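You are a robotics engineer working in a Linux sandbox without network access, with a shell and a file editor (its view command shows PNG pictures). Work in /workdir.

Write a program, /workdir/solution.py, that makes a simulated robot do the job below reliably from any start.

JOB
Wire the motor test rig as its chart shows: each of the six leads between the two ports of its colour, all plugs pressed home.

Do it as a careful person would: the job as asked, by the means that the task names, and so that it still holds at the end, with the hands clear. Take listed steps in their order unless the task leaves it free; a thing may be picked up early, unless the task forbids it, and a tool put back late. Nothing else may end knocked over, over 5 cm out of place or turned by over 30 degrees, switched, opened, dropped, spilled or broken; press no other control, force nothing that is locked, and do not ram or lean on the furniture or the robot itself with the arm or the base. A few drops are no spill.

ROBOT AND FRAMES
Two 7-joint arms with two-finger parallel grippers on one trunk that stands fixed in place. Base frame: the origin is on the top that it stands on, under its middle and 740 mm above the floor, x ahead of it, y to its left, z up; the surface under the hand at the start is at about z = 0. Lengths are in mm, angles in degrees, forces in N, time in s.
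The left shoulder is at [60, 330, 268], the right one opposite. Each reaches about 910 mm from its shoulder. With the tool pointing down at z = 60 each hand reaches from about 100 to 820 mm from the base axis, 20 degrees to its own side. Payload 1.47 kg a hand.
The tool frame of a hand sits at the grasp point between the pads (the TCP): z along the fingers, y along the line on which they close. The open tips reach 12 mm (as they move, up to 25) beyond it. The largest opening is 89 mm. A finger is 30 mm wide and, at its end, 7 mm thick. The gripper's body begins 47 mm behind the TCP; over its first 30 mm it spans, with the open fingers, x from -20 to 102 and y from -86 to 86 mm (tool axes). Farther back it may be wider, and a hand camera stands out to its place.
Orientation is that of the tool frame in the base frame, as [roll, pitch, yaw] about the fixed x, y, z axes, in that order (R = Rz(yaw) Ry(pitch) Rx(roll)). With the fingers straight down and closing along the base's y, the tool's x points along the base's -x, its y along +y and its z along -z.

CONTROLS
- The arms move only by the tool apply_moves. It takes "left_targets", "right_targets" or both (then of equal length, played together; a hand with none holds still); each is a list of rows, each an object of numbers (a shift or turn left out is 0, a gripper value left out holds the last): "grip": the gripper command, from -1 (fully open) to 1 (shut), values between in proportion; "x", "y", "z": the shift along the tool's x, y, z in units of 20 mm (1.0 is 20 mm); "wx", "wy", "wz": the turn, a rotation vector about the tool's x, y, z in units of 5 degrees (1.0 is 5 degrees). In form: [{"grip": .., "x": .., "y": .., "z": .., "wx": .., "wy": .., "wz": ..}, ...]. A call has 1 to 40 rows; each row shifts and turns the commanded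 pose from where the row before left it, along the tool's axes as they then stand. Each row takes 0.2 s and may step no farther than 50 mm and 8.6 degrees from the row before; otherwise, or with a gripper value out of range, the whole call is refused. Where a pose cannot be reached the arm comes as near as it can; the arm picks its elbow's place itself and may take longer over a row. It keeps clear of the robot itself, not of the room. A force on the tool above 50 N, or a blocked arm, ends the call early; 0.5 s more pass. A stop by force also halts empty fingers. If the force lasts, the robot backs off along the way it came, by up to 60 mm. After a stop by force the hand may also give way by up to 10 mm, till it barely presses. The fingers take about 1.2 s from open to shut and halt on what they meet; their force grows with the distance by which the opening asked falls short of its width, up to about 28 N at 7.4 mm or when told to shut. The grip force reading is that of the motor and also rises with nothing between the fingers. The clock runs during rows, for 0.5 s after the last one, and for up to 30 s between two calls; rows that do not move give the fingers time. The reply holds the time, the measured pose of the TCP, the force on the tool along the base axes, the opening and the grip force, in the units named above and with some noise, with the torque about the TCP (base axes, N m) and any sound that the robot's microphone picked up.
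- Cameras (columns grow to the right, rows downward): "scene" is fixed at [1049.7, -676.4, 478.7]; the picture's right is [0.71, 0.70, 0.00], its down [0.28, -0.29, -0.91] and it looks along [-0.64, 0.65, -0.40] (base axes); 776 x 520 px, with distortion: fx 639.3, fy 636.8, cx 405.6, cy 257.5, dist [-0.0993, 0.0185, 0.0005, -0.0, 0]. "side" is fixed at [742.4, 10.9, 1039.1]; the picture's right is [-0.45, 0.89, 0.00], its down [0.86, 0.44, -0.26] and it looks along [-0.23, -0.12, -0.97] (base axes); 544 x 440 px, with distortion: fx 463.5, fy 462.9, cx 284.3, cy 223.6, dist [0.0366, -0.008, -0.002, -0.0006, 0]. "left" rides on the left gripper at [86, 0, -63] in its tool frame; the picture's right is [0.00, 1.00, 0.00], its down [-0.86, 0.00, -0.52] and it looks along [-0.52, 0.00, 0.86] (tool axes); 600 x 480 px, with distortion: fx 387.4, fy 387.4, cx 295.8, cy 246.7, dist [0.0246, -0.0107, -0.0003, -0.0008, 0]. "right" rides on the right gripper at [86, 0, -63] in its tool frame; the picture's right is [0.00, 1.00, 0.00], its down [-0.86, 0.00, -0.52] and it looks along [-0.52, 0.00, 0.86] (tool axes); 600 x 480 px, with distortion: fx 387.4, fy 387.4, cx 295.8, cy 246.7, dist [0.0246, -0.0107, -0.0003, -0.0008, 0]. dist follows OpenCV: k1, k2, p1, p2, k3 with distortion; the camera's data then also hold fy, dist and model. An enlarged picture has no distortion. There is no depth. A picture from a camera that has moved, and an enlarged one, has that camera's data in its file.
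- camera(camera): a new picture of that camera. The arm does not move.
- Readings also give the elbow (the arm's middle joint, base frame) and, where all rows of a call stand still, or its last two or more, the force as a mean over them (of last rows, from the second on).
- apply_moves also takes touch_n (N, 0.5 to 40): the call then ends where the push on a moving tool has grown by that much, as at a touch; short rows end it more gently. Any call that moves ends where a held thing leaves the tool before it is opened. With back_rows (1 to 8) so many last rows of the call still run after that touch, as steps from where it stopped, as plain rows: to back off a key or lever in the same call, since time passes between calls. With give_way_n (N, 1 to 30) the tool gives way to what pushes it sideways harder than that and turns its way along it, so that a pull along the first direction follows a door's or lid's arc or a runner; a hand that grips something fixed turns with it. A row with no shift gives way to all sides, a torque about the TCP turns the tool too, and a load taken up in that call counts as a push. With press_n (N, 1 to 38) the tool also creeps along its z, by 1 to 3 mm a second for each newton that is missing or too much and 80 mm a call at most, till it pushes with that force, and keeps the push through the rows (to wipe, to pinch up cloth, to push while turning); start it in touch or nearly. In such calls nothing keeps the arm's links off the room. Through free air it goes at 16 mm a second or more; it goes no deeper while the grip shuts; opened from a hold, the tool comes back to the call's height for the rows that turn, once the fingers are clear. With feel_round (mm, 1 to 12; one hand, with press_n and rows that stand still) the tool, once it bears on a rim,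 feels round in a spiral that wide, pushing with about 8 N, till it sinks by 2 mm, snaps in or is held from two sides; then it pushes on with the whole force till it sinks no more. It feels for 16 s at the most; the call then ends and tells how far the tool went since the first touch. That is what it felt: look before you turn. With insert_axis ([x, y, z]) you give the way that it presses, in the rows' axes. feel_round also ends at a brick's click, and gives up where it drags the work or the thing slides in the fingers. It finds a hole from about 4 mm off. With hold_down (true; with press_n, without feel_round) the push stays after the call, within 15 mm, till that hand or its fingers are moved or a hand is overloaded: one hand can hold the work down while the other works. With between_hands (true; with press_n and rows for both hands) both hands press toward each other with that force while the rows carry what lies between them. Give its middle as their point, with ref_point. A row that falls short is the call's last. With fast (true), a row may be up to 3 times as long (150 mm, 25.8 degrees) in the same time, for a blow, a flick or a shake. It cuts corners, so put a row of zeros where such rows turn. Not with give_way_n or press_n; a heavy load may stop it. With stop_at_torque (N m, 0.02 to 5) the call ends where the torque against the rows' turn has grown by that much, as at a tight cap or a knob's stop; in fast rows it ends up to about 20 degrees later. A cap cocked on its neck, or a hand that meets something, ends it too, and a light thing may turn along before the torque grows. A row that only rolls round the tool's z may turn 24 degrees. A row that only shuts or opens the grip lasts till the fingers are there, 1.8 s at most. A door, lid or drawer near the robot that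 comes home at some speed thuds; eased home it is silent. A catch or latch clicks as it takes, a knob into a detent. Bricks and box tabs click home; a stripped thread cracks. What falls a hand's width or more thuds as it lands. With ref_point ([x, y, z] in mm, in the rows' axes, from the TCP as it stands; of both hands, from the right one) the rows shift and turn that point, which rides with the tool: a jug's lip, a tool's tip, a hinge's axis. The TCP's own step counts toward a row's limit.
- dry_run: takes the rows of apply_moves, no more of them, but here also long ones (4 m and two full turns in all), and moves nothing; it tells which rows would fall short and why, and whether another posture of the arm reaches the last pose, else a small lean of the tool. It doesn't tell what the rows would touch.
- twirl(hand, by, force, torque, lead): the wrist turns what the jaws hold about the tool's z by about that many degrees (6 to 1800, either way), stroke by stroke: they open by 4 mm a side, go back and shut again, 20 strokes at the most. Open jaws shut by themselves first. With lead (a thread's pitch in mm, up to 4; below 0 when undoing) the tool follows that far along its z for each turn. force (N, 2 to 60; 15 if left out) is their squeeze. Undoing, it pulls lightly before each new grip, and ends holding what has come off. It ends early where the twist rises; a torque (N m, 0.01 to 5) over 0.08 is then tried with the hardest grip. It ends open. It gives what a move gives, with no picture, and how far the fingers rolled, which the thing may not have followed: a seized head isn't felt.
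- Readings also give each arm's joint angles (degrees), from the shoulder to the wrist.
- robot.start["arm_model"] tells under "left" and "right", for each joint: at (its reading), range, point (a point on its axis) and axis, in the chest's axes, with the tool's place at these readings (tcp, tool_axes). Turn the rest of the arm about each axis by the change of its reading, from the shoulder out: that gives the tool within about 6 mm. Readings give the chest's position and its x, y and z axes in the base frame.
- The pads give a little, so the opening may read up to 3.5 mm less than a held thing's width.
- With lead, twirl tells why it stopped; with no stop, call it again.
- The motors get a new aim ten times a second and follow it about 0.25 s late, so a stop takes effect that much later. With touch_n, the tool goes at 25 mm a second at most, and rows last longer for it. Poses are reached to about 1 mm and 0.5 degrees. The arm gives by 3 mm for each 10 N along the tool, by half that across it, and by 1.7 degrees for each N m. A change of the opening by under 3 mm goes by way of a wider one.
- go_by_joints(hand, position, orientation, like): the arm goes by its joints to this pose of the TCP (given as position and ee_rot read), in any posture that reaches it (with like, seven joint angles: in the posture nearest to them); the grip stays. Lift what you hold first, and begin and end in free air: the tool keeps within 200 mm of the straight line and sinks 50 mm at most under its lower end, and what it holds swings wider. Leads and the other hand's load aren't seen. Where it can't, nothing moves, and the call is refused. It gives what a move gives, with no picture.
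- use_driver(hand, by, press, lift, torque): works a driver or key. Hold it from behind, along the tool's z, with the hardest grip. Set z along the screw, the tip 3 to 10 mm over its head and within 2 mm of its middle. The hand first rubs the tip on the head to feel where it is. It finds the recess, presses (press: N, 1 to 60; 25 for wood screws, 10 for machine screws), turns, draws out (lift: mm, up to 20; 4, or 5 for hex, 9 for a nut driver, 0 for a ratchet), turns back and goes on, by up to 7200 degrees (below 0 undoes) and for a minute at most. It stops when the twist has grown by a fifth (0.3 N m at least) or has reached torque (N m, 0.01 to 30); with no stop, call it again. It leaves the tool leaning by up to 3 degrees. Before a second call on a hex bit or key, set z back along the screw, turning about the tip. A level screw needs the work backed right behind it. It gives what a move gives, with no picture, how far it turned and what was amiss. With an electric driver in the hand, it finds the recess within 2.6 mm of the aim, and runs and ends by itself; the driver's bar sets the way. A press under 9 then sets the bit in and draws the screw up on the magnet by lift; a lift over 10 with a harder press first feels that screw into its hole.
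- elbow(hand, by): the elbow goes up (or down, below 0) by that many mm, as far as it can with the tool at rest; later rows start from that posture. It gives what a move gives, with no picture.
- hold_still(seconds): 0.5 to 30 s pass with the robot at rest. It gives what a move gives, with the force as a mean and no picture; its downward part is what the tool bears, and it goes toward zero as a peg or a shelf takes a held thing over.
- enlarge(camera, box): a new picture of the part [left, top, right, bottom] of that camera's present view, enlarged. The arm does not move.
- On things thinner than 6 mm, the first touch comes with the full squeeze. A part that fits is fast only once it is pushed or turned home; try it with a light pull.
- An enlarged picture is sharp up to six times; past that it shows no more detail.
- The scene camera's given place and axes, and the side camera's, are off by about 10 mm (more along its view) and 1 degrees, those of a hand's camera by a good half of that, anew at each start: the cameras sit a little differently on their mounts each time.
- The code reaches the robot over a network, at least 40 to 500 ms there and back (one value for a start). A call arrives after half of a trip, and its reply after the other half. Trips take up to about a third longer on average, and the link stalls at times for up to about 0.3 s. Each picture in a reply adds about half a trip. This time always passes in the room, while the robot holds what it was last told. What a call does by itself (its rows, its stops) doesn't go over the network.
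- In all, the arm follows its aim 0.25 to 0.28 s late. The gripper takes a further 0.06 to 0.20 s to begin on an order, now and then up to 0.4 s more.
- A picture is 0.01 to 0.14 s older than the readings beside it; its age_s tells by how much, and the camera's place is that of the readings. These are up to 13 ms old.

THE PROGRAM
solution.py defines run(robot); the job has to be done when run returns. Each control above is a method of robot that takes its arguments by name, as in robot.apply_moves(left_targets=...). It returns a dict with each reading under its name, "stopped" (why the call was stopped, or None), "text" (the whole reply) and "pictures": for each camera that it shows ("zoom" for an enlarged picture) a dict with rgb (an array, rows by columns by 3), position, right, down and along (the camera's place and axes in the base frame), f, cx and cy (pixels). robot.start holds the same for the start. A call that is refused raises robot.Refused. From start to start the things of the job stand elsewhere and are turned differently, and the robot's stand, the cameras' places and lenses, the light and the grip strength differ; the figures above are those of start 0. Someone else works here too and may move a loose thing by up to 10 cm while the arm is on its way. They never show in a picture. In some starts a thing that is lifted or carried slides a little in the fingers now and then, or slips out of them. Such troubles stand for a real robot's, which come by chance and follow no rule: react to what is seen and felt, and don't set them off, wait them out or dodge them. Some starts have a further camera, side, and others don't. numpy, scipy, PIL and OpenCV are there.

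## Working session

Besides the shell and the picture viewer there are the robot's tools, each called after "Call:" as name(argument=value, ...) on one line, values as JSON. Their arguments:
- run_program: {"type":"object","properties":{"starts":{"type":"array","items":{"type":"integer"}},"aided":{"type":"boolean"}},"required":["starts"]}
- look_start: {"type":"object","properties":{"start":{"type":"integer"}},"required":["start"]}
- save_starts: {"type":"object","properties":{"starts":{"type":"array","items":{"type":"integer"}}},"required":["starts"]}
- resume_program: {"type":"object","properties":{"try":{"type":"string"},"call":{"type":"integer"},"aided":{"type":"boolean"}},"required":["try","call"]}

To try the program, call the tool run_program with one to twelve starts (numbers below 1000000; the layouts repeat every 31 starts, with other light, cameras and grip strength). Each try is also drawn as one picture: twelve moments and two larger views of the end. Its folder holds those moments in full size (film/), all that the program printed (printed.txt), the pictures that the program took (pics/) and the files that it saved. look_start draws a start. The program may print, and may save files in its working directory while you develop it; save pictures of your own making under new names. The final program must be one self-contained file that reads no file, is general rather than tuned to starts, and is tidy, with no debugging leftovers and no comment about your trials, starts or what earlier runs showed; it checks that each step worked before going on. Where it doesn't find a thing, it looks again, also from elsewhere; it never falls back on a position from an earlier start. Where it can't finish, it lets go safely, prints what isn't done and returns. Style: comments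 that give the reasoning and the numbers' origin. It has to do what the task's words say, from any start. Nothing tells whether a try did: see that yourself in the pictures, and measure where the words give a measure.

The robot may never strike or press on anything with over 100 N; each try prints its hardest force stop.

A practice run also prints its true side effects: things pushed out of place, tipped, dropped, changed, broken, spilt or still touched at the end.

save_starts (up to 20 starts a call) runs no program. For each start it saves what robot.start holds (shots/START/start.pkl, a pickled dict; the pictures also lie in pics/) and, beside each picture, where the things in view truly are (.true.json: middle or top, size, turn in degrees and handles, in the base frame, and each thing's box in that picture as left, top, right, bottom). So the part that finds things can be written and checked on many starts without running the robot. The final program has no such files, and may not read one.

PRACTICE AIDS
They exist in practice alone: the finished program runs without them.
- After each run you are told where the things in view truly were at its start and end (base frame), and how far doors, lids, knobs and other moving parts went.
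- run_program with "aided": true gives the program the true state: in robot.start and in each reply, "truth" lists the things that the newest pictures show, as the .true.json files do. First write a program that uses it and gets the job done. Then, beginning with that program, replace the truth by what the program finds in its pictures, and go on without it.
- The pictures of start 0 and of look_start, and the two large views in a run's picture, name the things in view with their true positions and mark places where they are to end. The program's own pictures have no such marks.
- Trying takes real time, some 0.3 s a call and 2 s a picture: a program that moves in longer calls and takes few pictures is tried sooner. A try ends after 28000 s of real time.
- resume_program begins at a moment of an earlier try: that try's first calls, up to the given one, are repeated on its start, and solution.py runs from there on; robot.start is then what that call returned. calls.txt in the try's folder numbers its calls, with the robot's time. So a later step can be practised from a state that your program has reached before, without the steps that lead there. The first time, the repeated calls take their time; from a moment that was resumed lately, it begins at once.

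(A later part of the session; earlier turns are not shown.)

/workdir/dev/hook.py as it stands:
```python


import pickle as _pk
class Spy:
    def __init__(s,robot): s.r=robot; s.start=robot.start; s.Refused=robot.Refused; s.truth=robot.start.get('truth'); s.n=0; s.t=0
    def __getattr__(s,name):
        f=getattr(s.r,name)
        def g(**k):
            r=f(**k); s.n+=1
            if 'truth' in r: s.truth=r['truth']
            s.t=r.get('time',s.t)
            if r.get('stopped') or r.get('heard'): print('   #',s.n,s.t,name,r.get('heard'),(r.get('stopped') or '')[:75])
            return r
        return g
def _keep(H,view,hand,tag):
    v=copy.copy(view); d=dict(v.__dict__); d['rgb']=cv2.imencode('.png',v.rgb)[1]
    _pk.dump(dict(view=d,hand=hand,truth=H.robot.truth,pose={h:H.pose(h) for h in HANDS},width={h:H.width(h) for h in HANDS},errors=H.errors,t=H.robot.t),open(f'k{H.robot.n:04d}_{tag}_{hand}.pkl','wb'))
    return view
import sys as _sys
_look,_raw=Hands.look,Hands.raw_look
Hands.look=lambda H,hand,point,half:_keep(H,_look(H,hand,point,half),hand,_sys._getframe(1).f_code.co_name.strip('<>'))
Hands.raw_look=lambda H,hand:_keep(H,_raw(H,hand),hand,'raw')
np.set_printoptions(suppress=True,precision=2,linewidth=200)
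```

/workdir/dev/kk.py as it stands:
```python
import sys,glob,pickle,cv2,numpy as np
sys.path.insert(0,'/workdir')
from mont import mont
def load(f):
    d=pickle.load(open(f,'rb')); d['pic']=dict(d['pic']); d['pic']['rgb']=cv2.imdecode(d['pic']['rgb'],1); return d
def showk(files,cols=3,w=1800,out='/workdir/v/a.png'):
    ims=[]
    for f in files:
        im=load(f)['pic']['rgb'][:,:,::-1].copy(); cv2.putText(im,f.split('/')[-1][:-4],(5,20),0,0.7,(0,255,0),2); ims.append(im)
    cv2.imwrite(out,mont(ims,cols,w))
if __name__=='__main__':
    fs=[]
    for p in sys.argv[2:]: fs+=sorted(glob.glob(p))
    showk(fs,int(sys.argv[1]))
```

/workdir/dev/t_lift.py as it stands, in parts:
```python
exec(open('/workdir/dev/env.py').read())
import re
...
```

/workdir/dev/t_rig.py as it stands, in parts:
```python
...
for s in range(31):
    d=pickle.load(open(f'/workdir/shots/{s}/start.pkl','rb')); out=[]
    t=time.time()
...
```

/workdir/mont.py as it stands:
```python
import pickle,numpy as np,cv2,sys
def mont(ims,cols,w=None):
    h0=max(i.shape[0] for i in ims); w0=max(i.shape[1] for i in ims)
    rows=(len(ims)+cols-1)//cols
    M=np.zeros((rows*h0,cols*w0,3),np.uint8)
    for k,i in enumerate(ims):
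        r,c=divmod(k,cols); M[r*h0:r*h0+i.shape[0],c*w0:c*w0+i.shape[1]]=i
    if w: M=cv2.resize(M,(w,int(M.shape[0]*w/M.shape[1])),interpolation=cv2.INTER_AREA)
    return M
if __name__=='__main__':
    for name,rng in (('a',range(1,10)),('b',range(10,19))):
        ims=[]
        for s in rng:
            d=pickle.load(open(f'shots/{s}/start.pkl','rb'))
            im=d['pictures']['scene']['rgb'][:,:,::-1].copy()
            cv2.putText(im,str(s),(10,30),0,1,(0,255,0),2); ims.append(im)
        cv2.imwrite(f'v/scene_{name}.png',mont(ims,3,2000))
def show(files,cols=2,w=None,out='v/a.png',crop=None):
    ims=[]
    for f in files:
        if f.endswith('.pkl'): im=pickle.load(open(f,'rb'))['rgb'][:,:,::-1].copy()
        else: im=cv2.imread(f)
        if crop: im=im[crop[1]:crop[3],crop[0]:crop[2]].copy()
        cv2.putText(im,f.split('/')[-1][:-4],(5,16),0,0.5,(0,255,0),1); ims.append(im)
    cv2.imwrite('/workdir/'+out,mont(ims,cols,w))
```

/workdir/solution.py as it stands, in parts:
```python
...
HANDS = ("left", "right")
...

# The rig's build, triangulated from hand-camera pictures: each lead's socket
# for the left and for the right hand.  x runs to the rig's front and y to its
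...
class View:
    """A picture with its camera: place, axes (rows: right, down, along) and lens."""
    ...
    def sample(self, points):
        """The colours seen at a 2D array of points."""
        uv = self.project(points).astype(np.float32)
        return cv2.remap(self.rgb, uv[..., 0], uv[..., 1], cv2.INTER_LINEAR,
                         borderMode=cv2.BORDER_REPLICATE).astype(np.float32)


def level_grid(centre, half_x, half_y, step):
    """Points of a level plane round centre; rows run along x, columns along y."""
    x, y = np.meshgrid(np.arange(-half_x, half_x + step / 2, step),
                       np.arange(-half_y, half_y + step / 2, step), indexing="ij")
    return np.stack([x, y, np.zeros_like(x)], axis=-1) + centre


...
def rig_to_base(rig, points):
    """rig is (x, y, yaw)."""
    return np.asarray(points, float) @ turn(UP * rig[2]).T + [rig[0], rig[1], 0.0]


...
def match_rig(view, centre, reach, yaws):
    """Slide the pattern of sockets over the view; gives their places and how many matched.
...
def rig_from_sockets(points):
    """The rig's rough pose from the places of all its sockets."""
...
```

View /workdir/v/a.png

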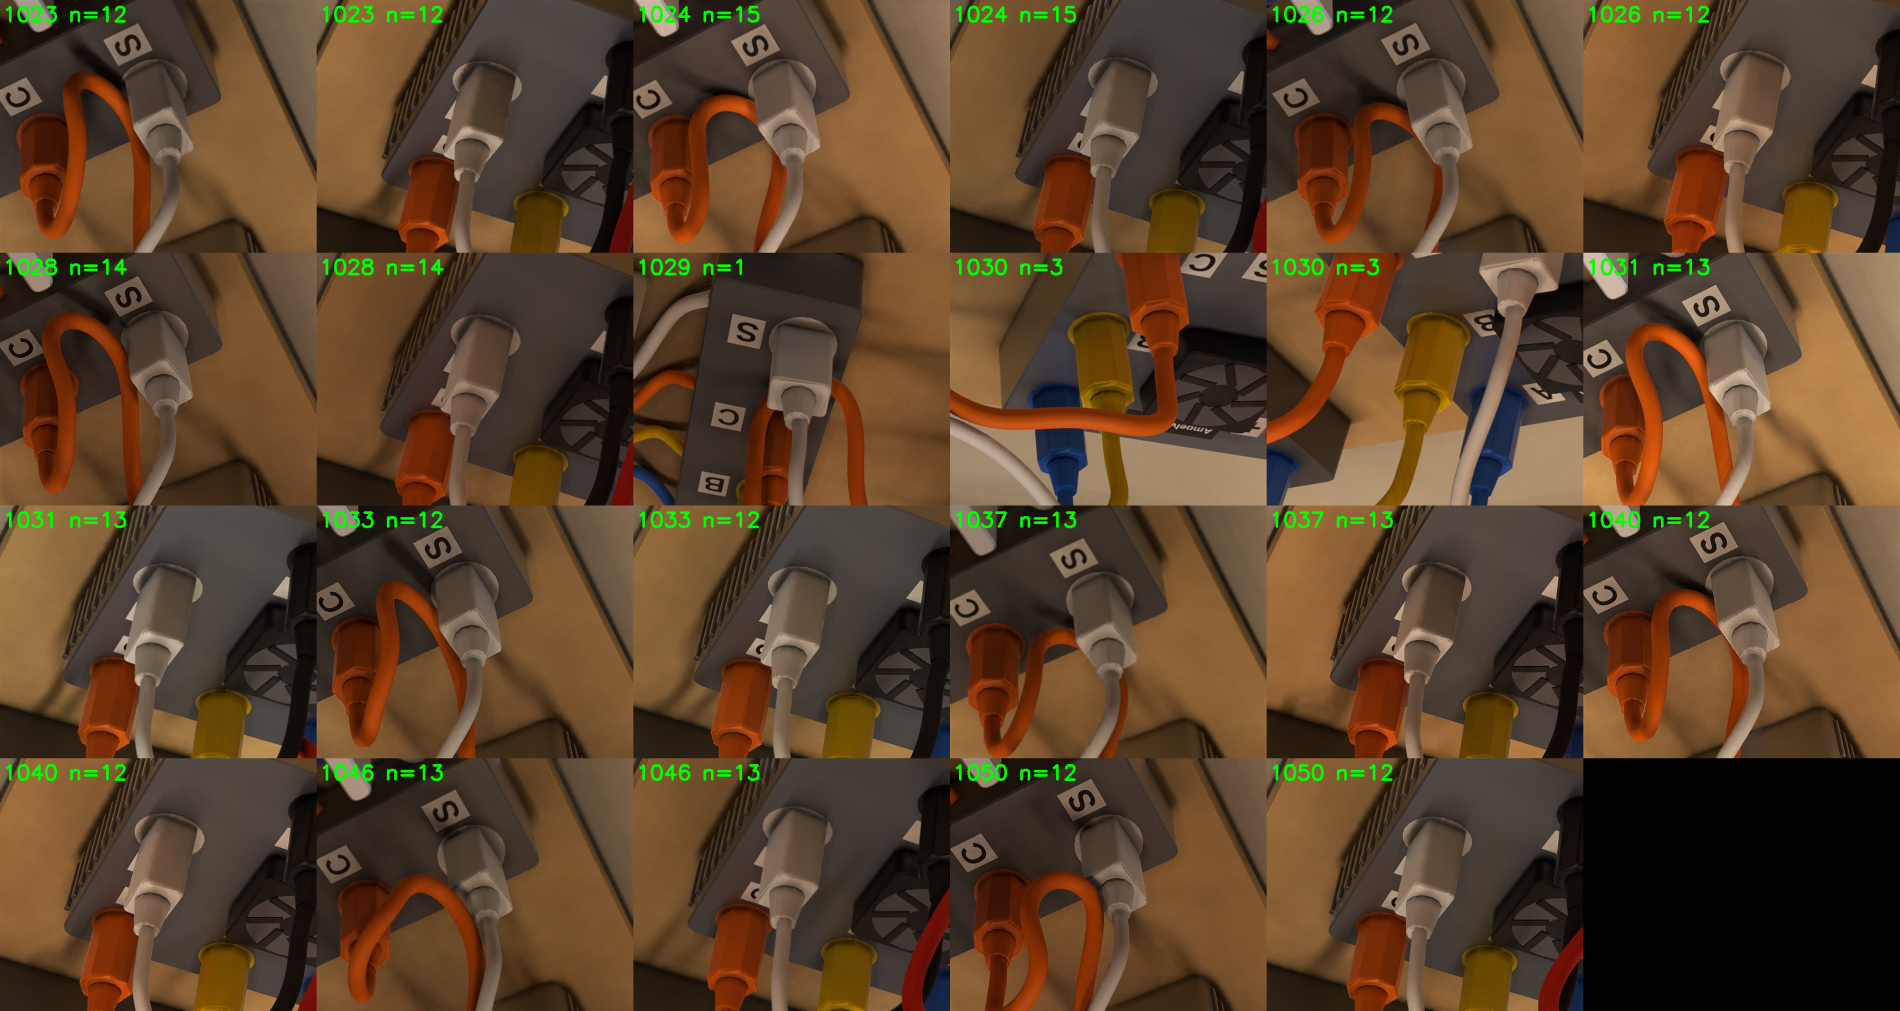

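View /workdir/runs/023_start1040/film.png

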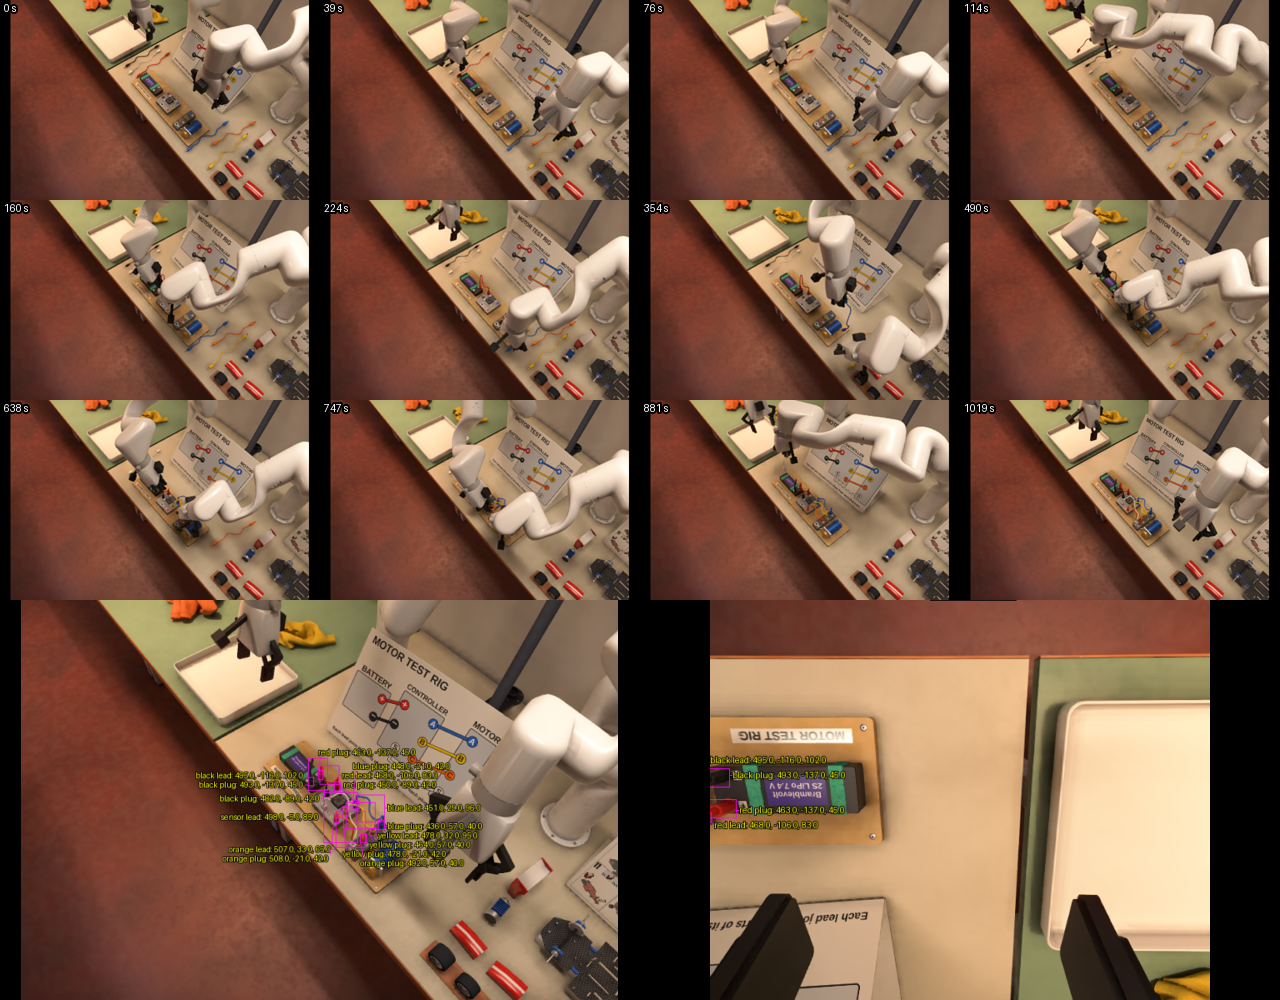

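```bash
cd /workdir && cat > /tmp/d.py <<'E'
exec(open('/workdir/dev/env.py').read())
rows=[]
for s in range(31):
    st=pickle.load(open(f'/workdir/shots/{s}/start.pkl','rb'))
    best=max(((match_rig(View(st['pictures'][h]),(460,0),(130,150),np.arange(-12,13,2)),h) for h in HANDS),key=lambda x:x[0][1])
    (pts,score),h=best; v=View(st['pictures'][h])
    rig=rig_from_sockets(pts)
    im=v.sample(level_grid(rig_to_base(rig,[30,-20,33]),62,115,0.8)).astype(np.uint8)[:,:,::-1].copy()
    cv2.putText(im,f'{s} {score:.0f}',(3,14),0,0.5,(0,255,0),1); rows.append(im)
cv2.imwrite('/workdir/v/a.png',mont(rows,6,1750))
E
python3 /tmp/d.py; grep -nE "usual|found by|run\b|tried|trial|seen to|start" solution.py | grep -E '#|"""' | cut -c1-170
```

```text
41:# The fingers: their tips end 25.3 mm past the TCP when nearly shut (found by
46:# the cable would run into the palm, with more the camera would touch the rig.
140:    """Points of a level plane round centre; rows run along x, columns along y."""
967:        """An empty hand whose elbow stays low at the lookout (560 mm is usual) has its arm wound up: unwind it."""
1063:        # A plug that lies against the board is first pulled into the open; after a miss, the other way is tried.
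1354:        # Leaning 5 degrees more than usual brings the camera close to the motor; the socket forgives 7 more.
1389:        """Press a plug that has entered till it snaps in; True if that was heard since the sound number start.
1455:        """The plugs that were put in but aren't seen to be home, from any of three sides."""
```

View /workdir/v/a.png

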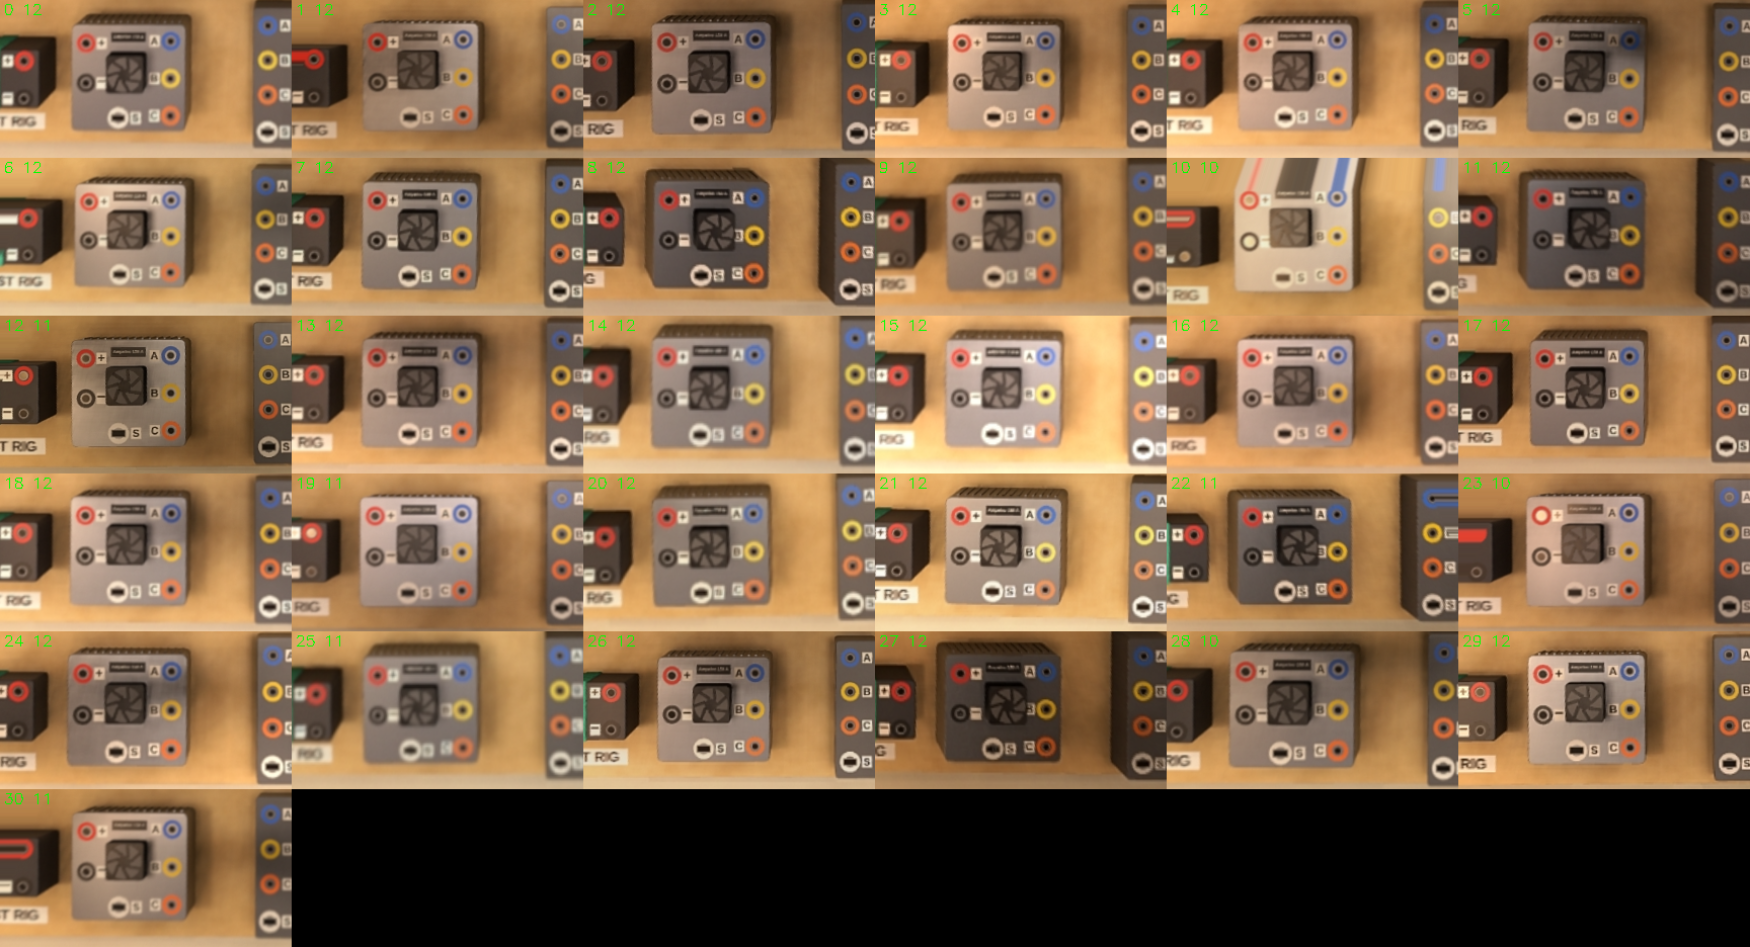

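```bash
cd /workdir && ls && wc -l solution.py src/*.py && cmp solution.py dev/final_a.py && echo same && cat build.sh
```

```text
build.sh
dev
mont.py
pics
runs
shots
solution.py
src
src_011
src_013
src_015
src_020
src_022
start0
v
  1580 solution.py
   154 src/00_head.py
   108 src/10_rig.py
   193 src/20_plug.py
   188 src/30_find.py
   179 src/50_hands.py
    49 src/60_survey.py
   709 src/70_job.py
  3160 total
same
#!/bin/bash
cd /workdir
if [ "$1" = final ]; then cat src/*.py > solution.py; else cat src/*.py dev/hook.py dev/trace.py "$@" > solution.py; fi
python -c "import solution" && wc -l solution.py
```

```bash
cd /workdir && sed -n 1,420p solution.py
```

```text
"""Wire the motor test rig: six leads, twelve plugs, each pressed home.

The plugs lie flat but go in upright, and the sockets stand too close for a
hand lying on its side.  A lifted lead, though, lets its free plug hang pin
down.  So one hand lifts the lead, the other takes the hanging plug in a grip
fit for plugging, the first lets go and takes the other end the same way, and
then each hand presses its plug home on its own side of the rig.

Lengths are in mm, angles in degrees, all in the base frame unless noted.
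"""
import copy
import math
from collections import namedtuple
from itertools import product

import cv2
import numpy as np
from scipy.optimize import least_squares
from scipy.spatial.transform import Rotation

HANDS = ("left", "right")
SIDE = {"left": 1, "right": -1}
OTHER = {"left": "right", "right": "left"}
UP = np.array([0.0, 0.0, 1.0])

# The rig's build, triangulated from hand-camera pictures: each lead's socket
# for the left and for the right hand.  x runs to the rig's front and y to its
# left, from the controller's blue socket; z is the height over the bench.
# The order sweeps from the rear row to the front one: the hands lean to the
# front, so they always lean away from the leads that already stand.
SOCKETS = {
    "red": {"left": (2, -68, 33.5), "right": (15, -116, 36.5)},
    "blue": {"left": (-12, 78, 31.5), "right": (0, 0, 33.5)},
    "black": {"left": (34, -68, 33.5), "right": (45, -116, 36.5)},
    "yellow": {"left": (16, 78, 31.5), "right": (30, 0, 33.5)},
    "orange": {"left": (44, 78, 31.5), "right": (60, 0, 33.5)},
    "white": {"left": (74, 78, 31.5), "right": (62, -42, 33.5)},
}
SOCKET_POINTS = np.array([p for pair in SOCKETS.values() for p in pair.values()], float)

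# The fingers: their tips end 25.3 mm past the TCP when nearly shut (found by
# touching the bench), and they are 30 mm wide.
FINGER_TIP = 25.3
FINGER_HALF = 15.0
# The hand leans this far from an upright plug, towards its camera.  With less
# the cable would run into the palm, with more the camera would touch the rig.
LEAN = 28.0


# ---------------------------------------------------------------- geometry

def unit(v):
    v = np.asarray(v, float)
    return v / np.linalg.norm(v, axis=-1, keepdims=True)


def turn(vector):
    """Rotation matrix of a rotation vector in degrees."""
    return Rotation.from_rotvec(vector, degrees=True).as_matrix()


def turn_of(matrix):
    return Rotation.from_matrix(matrix).as_rotvec(degrees=True)


def turn_onto(a, b):
    """The smallest rotation that takes the direction a to the direction b."""
    axis = np.cross(a, b)
    size = np.linalg.norm(axis)
    return turn(axis / max(size, 1e-9) * math.degrees(math.atan2(size, a @ b)))


def heading(angle):
    return np.array([math.cos(math.radians(angle)), math.sin(math.radians(angle)), 0.0])


def bearing(v):
    return math.degrees(math.atan2(v[1], v[0]))


def wrap(angle, period=360.0):
    return (angle + period / 2) % period - period / 2


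def attitude(azimuth, lean=0.0):
    """Tool axes with the camera towards azimuth and the hand leaning that way."""
    s, c = math.sin(math.radians(lean)), math.cos(math.radians(lean))
    x = c * heading(azimuth) - s * UP
    z = -s * heading(azimuth) - c * UP
    return np.stack([x, np.cross(z, x), z], axis=1)


class View:
    """A picture with its camera: place, axes (rows: right, down, along) and lens."""

    def __init__(self, picture):
        self.rgb = picture["rgb"]
        self.place = np.array(picture["position"], float)
        self.axes = Rotation.from_matrix([picture[k] for k in ("right", "down", "along")]).as_matrix()
        self.focal = np.array([picture["f"], picture.get("fy", picture["f"])], float)
        self.centre = np.array([picture["cx"], picture["cy"]], float)
        self.dist = np.array(picture.get("dist", np.zeros(5)), float)
        self.covers = []

    def corrected(self, errors):
        """The view with its camera's errors put right: shift, turn (camera axes) and focal length in %."""
        view = copy.copy(self)
        view.place = self.place + errors[:3] @ self.axes
        view.axes = turn(errors[3:6]) @ self.axes
        view.focal = self.focal * (1 + errors[6] / 100)
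        return view

    def depth(self, points):
        return (np.asarray(points, float) - self.place) @ self.axes[2]

    def project(self, points):
        c = (np.asarray(points, float) - self.place) @ self.axes.T
        depth = np.maximum(c[..., 2], 1e-3)
        x, y = c[..., 0] / depth, c[..., 1] / depth
        k1, k2, p1, p2, k3 = self.dist
        # The lens model holds only within the picture; capped, it can't fold back into it.
        r = np.minimum(x * x + y * y, 1.5)
        gain = 1 + r * (k1 + r * (k2 + r * k3))
        bent = [x * gain + 2 * p1 * x * y + p2 * (r + 2 * x * x),
                y * gain + 2 * p2 * x * y + p1 * (r + 2 * y * y)]
        return np.stack(bent, axis=-1) * self.focal + self.centre

    def shows(self, points, margin=0):
        uv = self.project(points)
        return np.all((uv >= margin) & (uv <= np.array(self.rgb.shape[1::-1]) - 1 - margin), axis=-1)

    def sample(self, points):
        """The colours seen at a 2D array of points."""
        uv = self.project(points).astype(np.float32)
        return cv2.remap(self.rgb, uv[..., 0], uv[..., 1], cv2.INTER_LINEAR,
                         borderMode=cv2.BORDER_REPLICATE).astype(np.float32)


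def level_grid(centre, half_x, half_y, step):
    """Points of a level plane round centre; rows run along x, columns along y."""
    x, y = np.meshgrid(np.arange(-half_x, half_x + step / 2, step),
                       np.arange(-half_y, half_y + step / 2, step), indexing="ij")
    return np.stack([x, y, np.zeros_like(x)], axis=-1) + centre


def shifted(image, rows, columns):
    """The image read that many pixels further on, with zeros past its border."""
    move = np.float32([[1, 0, -columns], [0, 1, -rows]])
    return cv2.warpAffine(image, move, image.shape[1::-1])


def blur(image, sigma):
    return cv2.GaussianBlur(image, (0, 0), sigma)


# ------------------------------------------------------------------ the rig

def rig_to_base(rig, points):
    """rig is (x, y, yaw)."""
    return np.asarray(points, float) @ turn(UP * rig[2]).T + [rig[0], rig[1], 0.0]


def ring_map(top):
    """How much each pixel of a top view (1 mm each) is like the middle of a socket.

    A socket is a 15 mm ring round a 7 mm hole.  Glare can turn the hole white,
    so only its evenness all round and its contrast count, not its colour.
    """
    top = blur(top, 0.7)
    ways = [heading(a)[:2] for a in range(0, 360, 30)]
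    ring = np.array([shifted(top, *(5.9 * w)) for w in ways])
    outside = np.array([shifted(top, *(9.2 * w)) for w in ways])
    mean = ring.mean(axis=0)
    uneven = np.linalg.norm(ring - mean, axis=-1).mean(axis=0)
    hole = np.linalg.norm(top - mean, axis=-1)
    rim = np.median(np.linalg.norm(outside - ring, axis=-1), axis=0)
    contrast = np.sqrt(hole * (rim + 5))
    return np.clip(contrast / (uneven + 6) - 1, 0, 2).astype(np.float32) / 2


def match_rig(view, centre, reach, yaws):
    """Slide the pattern of sockets over the view; gives their places and how many matched.

    An uncalibrated camera is up to 10 mm off along its view, hence the scales.
    """
    middle = SOCKET_POINTS.mean(axis=0)
    grid = level_grid(np.array([centre[0], centre[1], middle[2]]), reach[0] + 70, reach[1] + 125, 1.0)
    rings = ring_map(view.sample(grid)) * view.shows(grid, 8)
    rings = blur(cv2.dilate(rings, np.ones((4, 4), np.uint8)), 1.0)
    best = (-1.0, None)
    for yaw in yaws:
        for scale in (0.96, 0.98, 1.0, 1.02, 1.04):
            offsets = scale * (SOCKET_POINTS - middle) @ turn(UP * yaw).T
            score = sum(shifted(rings, *np.round(o[:2])) for o in offsets)
            peak = np.unravel_index(np.argmax(score), score.shape)
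            if score[peak] > best[0]:
                best = (score[peak], grid[peak] + offsets)
    return best[1], best[0]


def ring_centre(view, guess):
    """The exact middle of a socket: the point round which its picture is most even."""
    step = 0.25
    offsets = level_grid(np.zeros(3), 11, 11, step)
    radius = np.maximum(np.linalg.norm(offsets, axis=-1), 1e-6)
    band = (radius / step).astype(int).ravel()
    used = (radius > 2) & (radius < 8.7)
    outward = (offsets[..., :2] / radius[..., None])[used]
    radii = (np.arange(band.max() + 1) + 0.5) * step
    centre = np.array(guess, float)
    for sigma in (1.2,) * 4 + (0.7,) * 3 + (0.35,) * 3:
        patch = blur(view.sample(offsets + centre), sigma / step)
        slopes, misfits = [], []
        for channel in np.moveaxis(patch, -1, 0):
            profile = np.bincount(band, channel.ravel()) / np.maximum(np.bincount(band), 1)
            slopes.append(-np.interp(radius[used], radii, np.gradient(profile, step))[:, None] * outward)
            misfits.append(channel[used] - np.interp(radius[used], radii, profile))
        slopes, misfits = np.vstack(slopes), np.concatenate(misfits)
        centre[:2] += np.clip(np.linalg.lstsq(slopes, misfits, rcond=None)[0], -1, 1)
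    # A true ring leaves little unexplained; the flat socket's slot leaves a bit more.
    if misfits.std() > 0.7 * (patch[used] - patch[used].mean(axis=0)).std():
        return None
    return centre


def sight_sockets(view, guesses):
    """(socket number, pixel) for each socket that is clearly seen near its guess."""
    sightings = []
    for number, guess in enumerate(guesses):
        if view.shows(guess, 20):
            centre = ring_centre(view, guess)
            if centre is not None and np.linalg.norm(centre - guess) < 4:
                sightings.append((number, view.project(centre)))
    return sightings


def solve_rig(sightings, rig):
    """The rig's pose and both cameras' errors from (hand, raw view, sightings).

    Gives them with the median misfit in pixels.  The weak priors are the
    stated mount errors (some 6 mm and 0.6 degrees) and 1.5 % for the lens.
    """
    def misfit(v):
        errors = dict(zip(HANDS, v[3:].reshape(2, 7)))
        parts = []
        for hand, view, seen in sightings:
            points = rig_to_base(v[:3], SOCKET_POINTS[[number for number, _ in seen]])
            parts.append((view.corrected(errors[hand]).project(points) - [uv for _, uv in seen]).ravel())
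        return np.concatenate(parts + [0.3 * (v[3:].reshape(2, 7) / [6, 6, 6, 0.6, 0.6, 0.6, 1.5]).ravel()])

    start = least_squares(misfit, np.r_[rig, np.zeros(14)], loss="soft_l1").x
    v = least_squares(misfit, start, loss="cauchy", f_scale=0.5).x
    return v[:3], dict(zip(HANDS, v[3:].reshape(2, 7))), np.median(np.abs(misfit(v)[:-14]))


def rig_from_sockets(points):
    """The rig's rough pose from the places of all its sockets."""
    ends = (SOCKET_POINTS[2] - SOCKET_POINTS[1], points[2] - points[1])
    yaw = wrap(bearing(ends[1]) - bearing(ends[0]))
    origin = points.mean(axis=0) - turn(UP * yaw) @ SOCKET_POINTS.mean(axis=0)
    return np.array([origin[0], origin[1], yaw])



# ------------------------------------------------------- a plug's exact pose

def solid(section, levels):
    """The corners of a convex part: its cross-section scaled at each (height, scale)."""
    return np.array([[scale * x, scale * y, height] for height, scale in levels for x, y in section])


def polygon(count, radius):
    return [radius * heading((corner + 0.5) * 360 / count)[:2] for corner in range(count)]


def oblong(width, thickness, bevel):
    corner = [(width / 2, thickness / 2 - bevel), (width / 2 - bevel, thickness / 2)]
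    return [(sx * x, sy * y) for x, y in corner for sx in (1, -1) for sy in (1, -1)]


# A plug's frame sits in the face that meets the socket, with z along the pin
# and x along a flat plug's width.  The sizes were taken from enlarged pictures.
# parts are pin, body and strain relief; cable is the cable's radius and pin the pin's length.
Shape = namedtuple("Shape", "parts cable pin width thickness")
BANANA = Shape([solid(polygon(12, 2.15), [(0, 1), (11.3, 1), (12.4, 0.72), (13, 0.3)]),
                solid(polygon(8, 6.5), [(0, 0.92), (-0.6, 1), (-19.3, 1), (-19.9, 0.92)]),
                solid(polygon(12, 1), [(-20, 4.1), (-28, 2.65)])], 2.5, 13.0, 12.0, 12.0)
FLAT = Shape([solid(oblong(9, 3, 0.3), [(0, 1), (7, 1)]),
              solid(oblong(14, 9.5, 0.7), [(0, 1), (-19.8, 1)]),
              solid(polygon(12, 1), [(-19.8, 4.3), (-28, 2.65)])], 1.7, 7.0, 14.0, 9.5)
SHAPES = {colour: FLAT if colour == "white" else BANANA for colour in SOCKETS}

Plug = namedtuple("Plug", "face axes score", defaults=[0.0])


def outline(shape, plug, eye, covers=()):
    """Points along the plug's silhouette as seen from eye, their tangents and weights.

    They are in the plug's frame.  covers are the corners of convex things, such
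    as fingers, that hide what is behind them.  Short stretches (tip, shoulders)
    weigh more, since they are what tells a plug from any two parallel lines.
    """
    eye = (eye - plug.face) @ plug.axes
    along = unit(-eye)
    across = unit(np.cross(along, UP + 1e-3))
    screen = np.stack([across, np.cross(along, across)], axis=1) * np.linalg.norm(eye)

    def flatten(points):
        return ((points - eye) @ screen / ((points - eye) @ along)[:, None]).astype(np.float32)

    body = shape.parts[1].mean(axis=0)
    things = shape.parts + [solid(polygon(8, shape.cable + 0.1), [(-27, 1), (-40, 1)])]
    for cover in covers:
        cover = (cover - plug.face) @ plug.axes
        if (cover[:4].mean(axis=0) - body) @ along < -3 and np.min((cover - eye) @ along) > 10:
            things.append(cover)
    hulls = [cv2.convexHull(flatten(thing)) for thing in things]
    points, tangents, stretches = [], [], []
    for number, part in enumerate(shape.parts):
        ring = part[cv2.convexHull(flatten(part), returnPoints=False).ravel()]
        ring = np.vstack([ring, ring[:1]])
        run = np.r_[0, np.cumsum(np.linalg.norm(np.diff(flatten(ring), axis=0), axis=1))]
        marks = np.arange(0.3, run[-1], 0.7)
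        spots = np.stack([np.interp(marks, run, ring[:, axis]) for axis in range(3)], axis=1)
        ways = unit(np.diff(ring, axis=0)[np.searchsorted(run, marks) - 1])
        free = [all(cv2.pointPolygonTest(hull, (float(u), float(v)), True) < -0.15
                    for other, hull in enumerate(hulls) if other != number) for u, v in flatten(spots)]
        points.append(spots[free])
        tangents.append(ways[free])
        end = (np.abs(ways[:, 2]) < 0.9) * (1 + (spots[:, 2] > part[:, 2].mean()))
        stretches.append((6 * number + 2 * end + (spots @ across > 0))[free])
    stretches = np.concatenate(stretches)
    return np.concatenate(points), np.concatenate(tangents), 4 / (np.bincount(stretches)[stretches] + 4.0)


def edge_field(image, sigma):
    """Each pixel's edge direction as (cos, sin) of twice its angle, 1 long on an edge's crest.

    Edges count alike whether strong or faint, light or dark side in: a plug
    may be black on a dark rig or white on the pale bench.  Steps of less than
    about 3 % in brightness fade out, as they could be grain.
    """
    image = blur(np.log(image.astype(np.float32) + 25), sigma)
    dx, dy = (cv2.Sobel(image, cv2.CV_32F, *order) / 8 for order in ((1, 0), (0, 1)))
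    xx, yy, xy = (dx * dx).sum(axis=-1), (dy * dy).sum(axis=-1), (dx * dy).sum(axis=-1)
    crest = cv2.dilate(xx + yy, np.ones((2 * int(1.5 * sigma) + 1,) * 2, np.uint8))
    scale = np.sqrt((xx + yy) * crest) + (0.02 / sigma) ** 2
    return np.dstack([(yy - xx) / scale, -2 * xy / scale])


def doubled(ways):
    """2D directions as (cos, sin) of twice their angle."""
    x, y = np.moveaxis(unit(ways), -1, 0)
    return np.stack([x * x - y * y, 2 * x * y], axis=-1)


def refine(views, shape, plug, shifts, turns, frame=np.eye(3)):
    """The pose near plug whose silhouette best lies on the edges in one or two views.

    Swarms of poses are tried, each round drawn about the best of the last, on
    ever sharper edges.  shifts (mm) and turns (degrees) are the first swarm's
    spread along and about the axes of frame; the pose strays three times that
    at most.  The score is 1 for a perfect fit and under about 0.6 on clutter.
    """
    random = np.random.default_rng(0)
    # Two lines of sight miss each other by a few tenths of a mm; that gap is a seventh unknown.
    gaps = [np.zeros(3)]
    if len(views) == 2:
        normal = unit(np.cross(plug.face - views[0].place, plug.face - views[1].place))
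        gaps = [normal, -normal]
    sizes, gone = np.r_[shifts, turns, 0.33], np.zeros(7)
    spread = np.diag(np.square(sizes))
    least = np.diag(np.square(np.minimum(sizes, [0.4, 0.4, 0.4, 2, 2, 2, 0.2])))
    fields = [edge_field(view.rgb, 1.3) for view in views]
    pivot = shape.parts[1].mean(axis=0)
    for width in [w for w in (1.6, 0.9, 0.5) if w < 0.7 * max(shifts)] + [0.3, 0.15]:
        soft = [blur(f, width * v.focal[0] / max(v.depth(plug.face), 60)) for v, f in zip(views, fields)]
        for _ in range(4):
            steps = random.multivariate_normal(np.zeros(7), spread + least * width ** 2, 300)
            steps[0] = 0
            steps = np.clip(steps, -3 * sizes - gone, 3 * sizes - gone)
            axes = turn(steps[:, 3:6] @ frame.T) @ plug.axes
            faces = plug.face + steps[:, :3] @ frame.T + (plug.axes - axes) @ pivot
            sums = np.zeros(len(steps))
            for view, field, way in zip(views, soft, gaps):
                points, tangents, weights = outline(shape, plug, view.place, view.covers)
                if len(points):
                    moved = faces + np.outer(gone[6] + steps[:, 6], way)
                    sums += agreement(view, field, points, tangents, moved, axes) @ np.sqrt(weights)
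            best = np.argsort(-sums)[:25]
            spread = 0.3 * spread + 0.7 * steps[best].T @ steps[best] / len(best)
            mean = steps[best[:8]].mean(axis=0)
            plug, gone = Plug(faces[best[:8]].mean(axis=0), turn(frame @ mean[3:6]) @ plug.axes), gone + mean
    scores = []
    for view, field, way in zip(views, fields, gaps):
        points, tangents, weights = outline(shape, plug, view.place, view.covers)
        near = plug.face + gone[6] * way + 0.3 * np.vstack([np.zeros(3), view.axes[:2], -view.axes[:2]])
        scores.append(0 if len(points) < 15 else np.average(
            agreement(view, field, points, tangents, near, plug.axes[None]).max(axis=0), weights=weights))
    return plug._replace(score=min(scores))


def best_fit(views, shape, guesses, shifts, turns, frame=np.eye(3)):
    return max((refine(views, shape, guess, shifts, turns, frame) for guess in guesses), key=lambda fit: fit.score)


def agreement(view, field, points, tangents, faces, axes):
    """For each pose and outline point: 1 on an edge that runs its way, -1 on one across it."""
    placed = faces[:, None] + points @ axes.transpose(0, 2, 1)
    uv = view.project(placed).astype(np.float32)
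    ways = doubled(view.project(placed[0] + 0.1 * tangents @ axes[0].T) - view.project(placed[0]))
    return (cv2.remap(field, uv[..., 0], uv[..., 1], cv2.INTER_LINEAR) * ways).sum(axis=-1)


def scan(view, grid, shape, poses, count, wanted=1.0, before=None):
    """The count best places for the plug in the plane of grid, from its outline alone.

    poses are the turns and depths to try, each with the face on the line of
    sight to the grid's middle.  wanted weighs the grid's points as places for the
    body.  Edges that were there before the plug came, in the same view, don't count.
```

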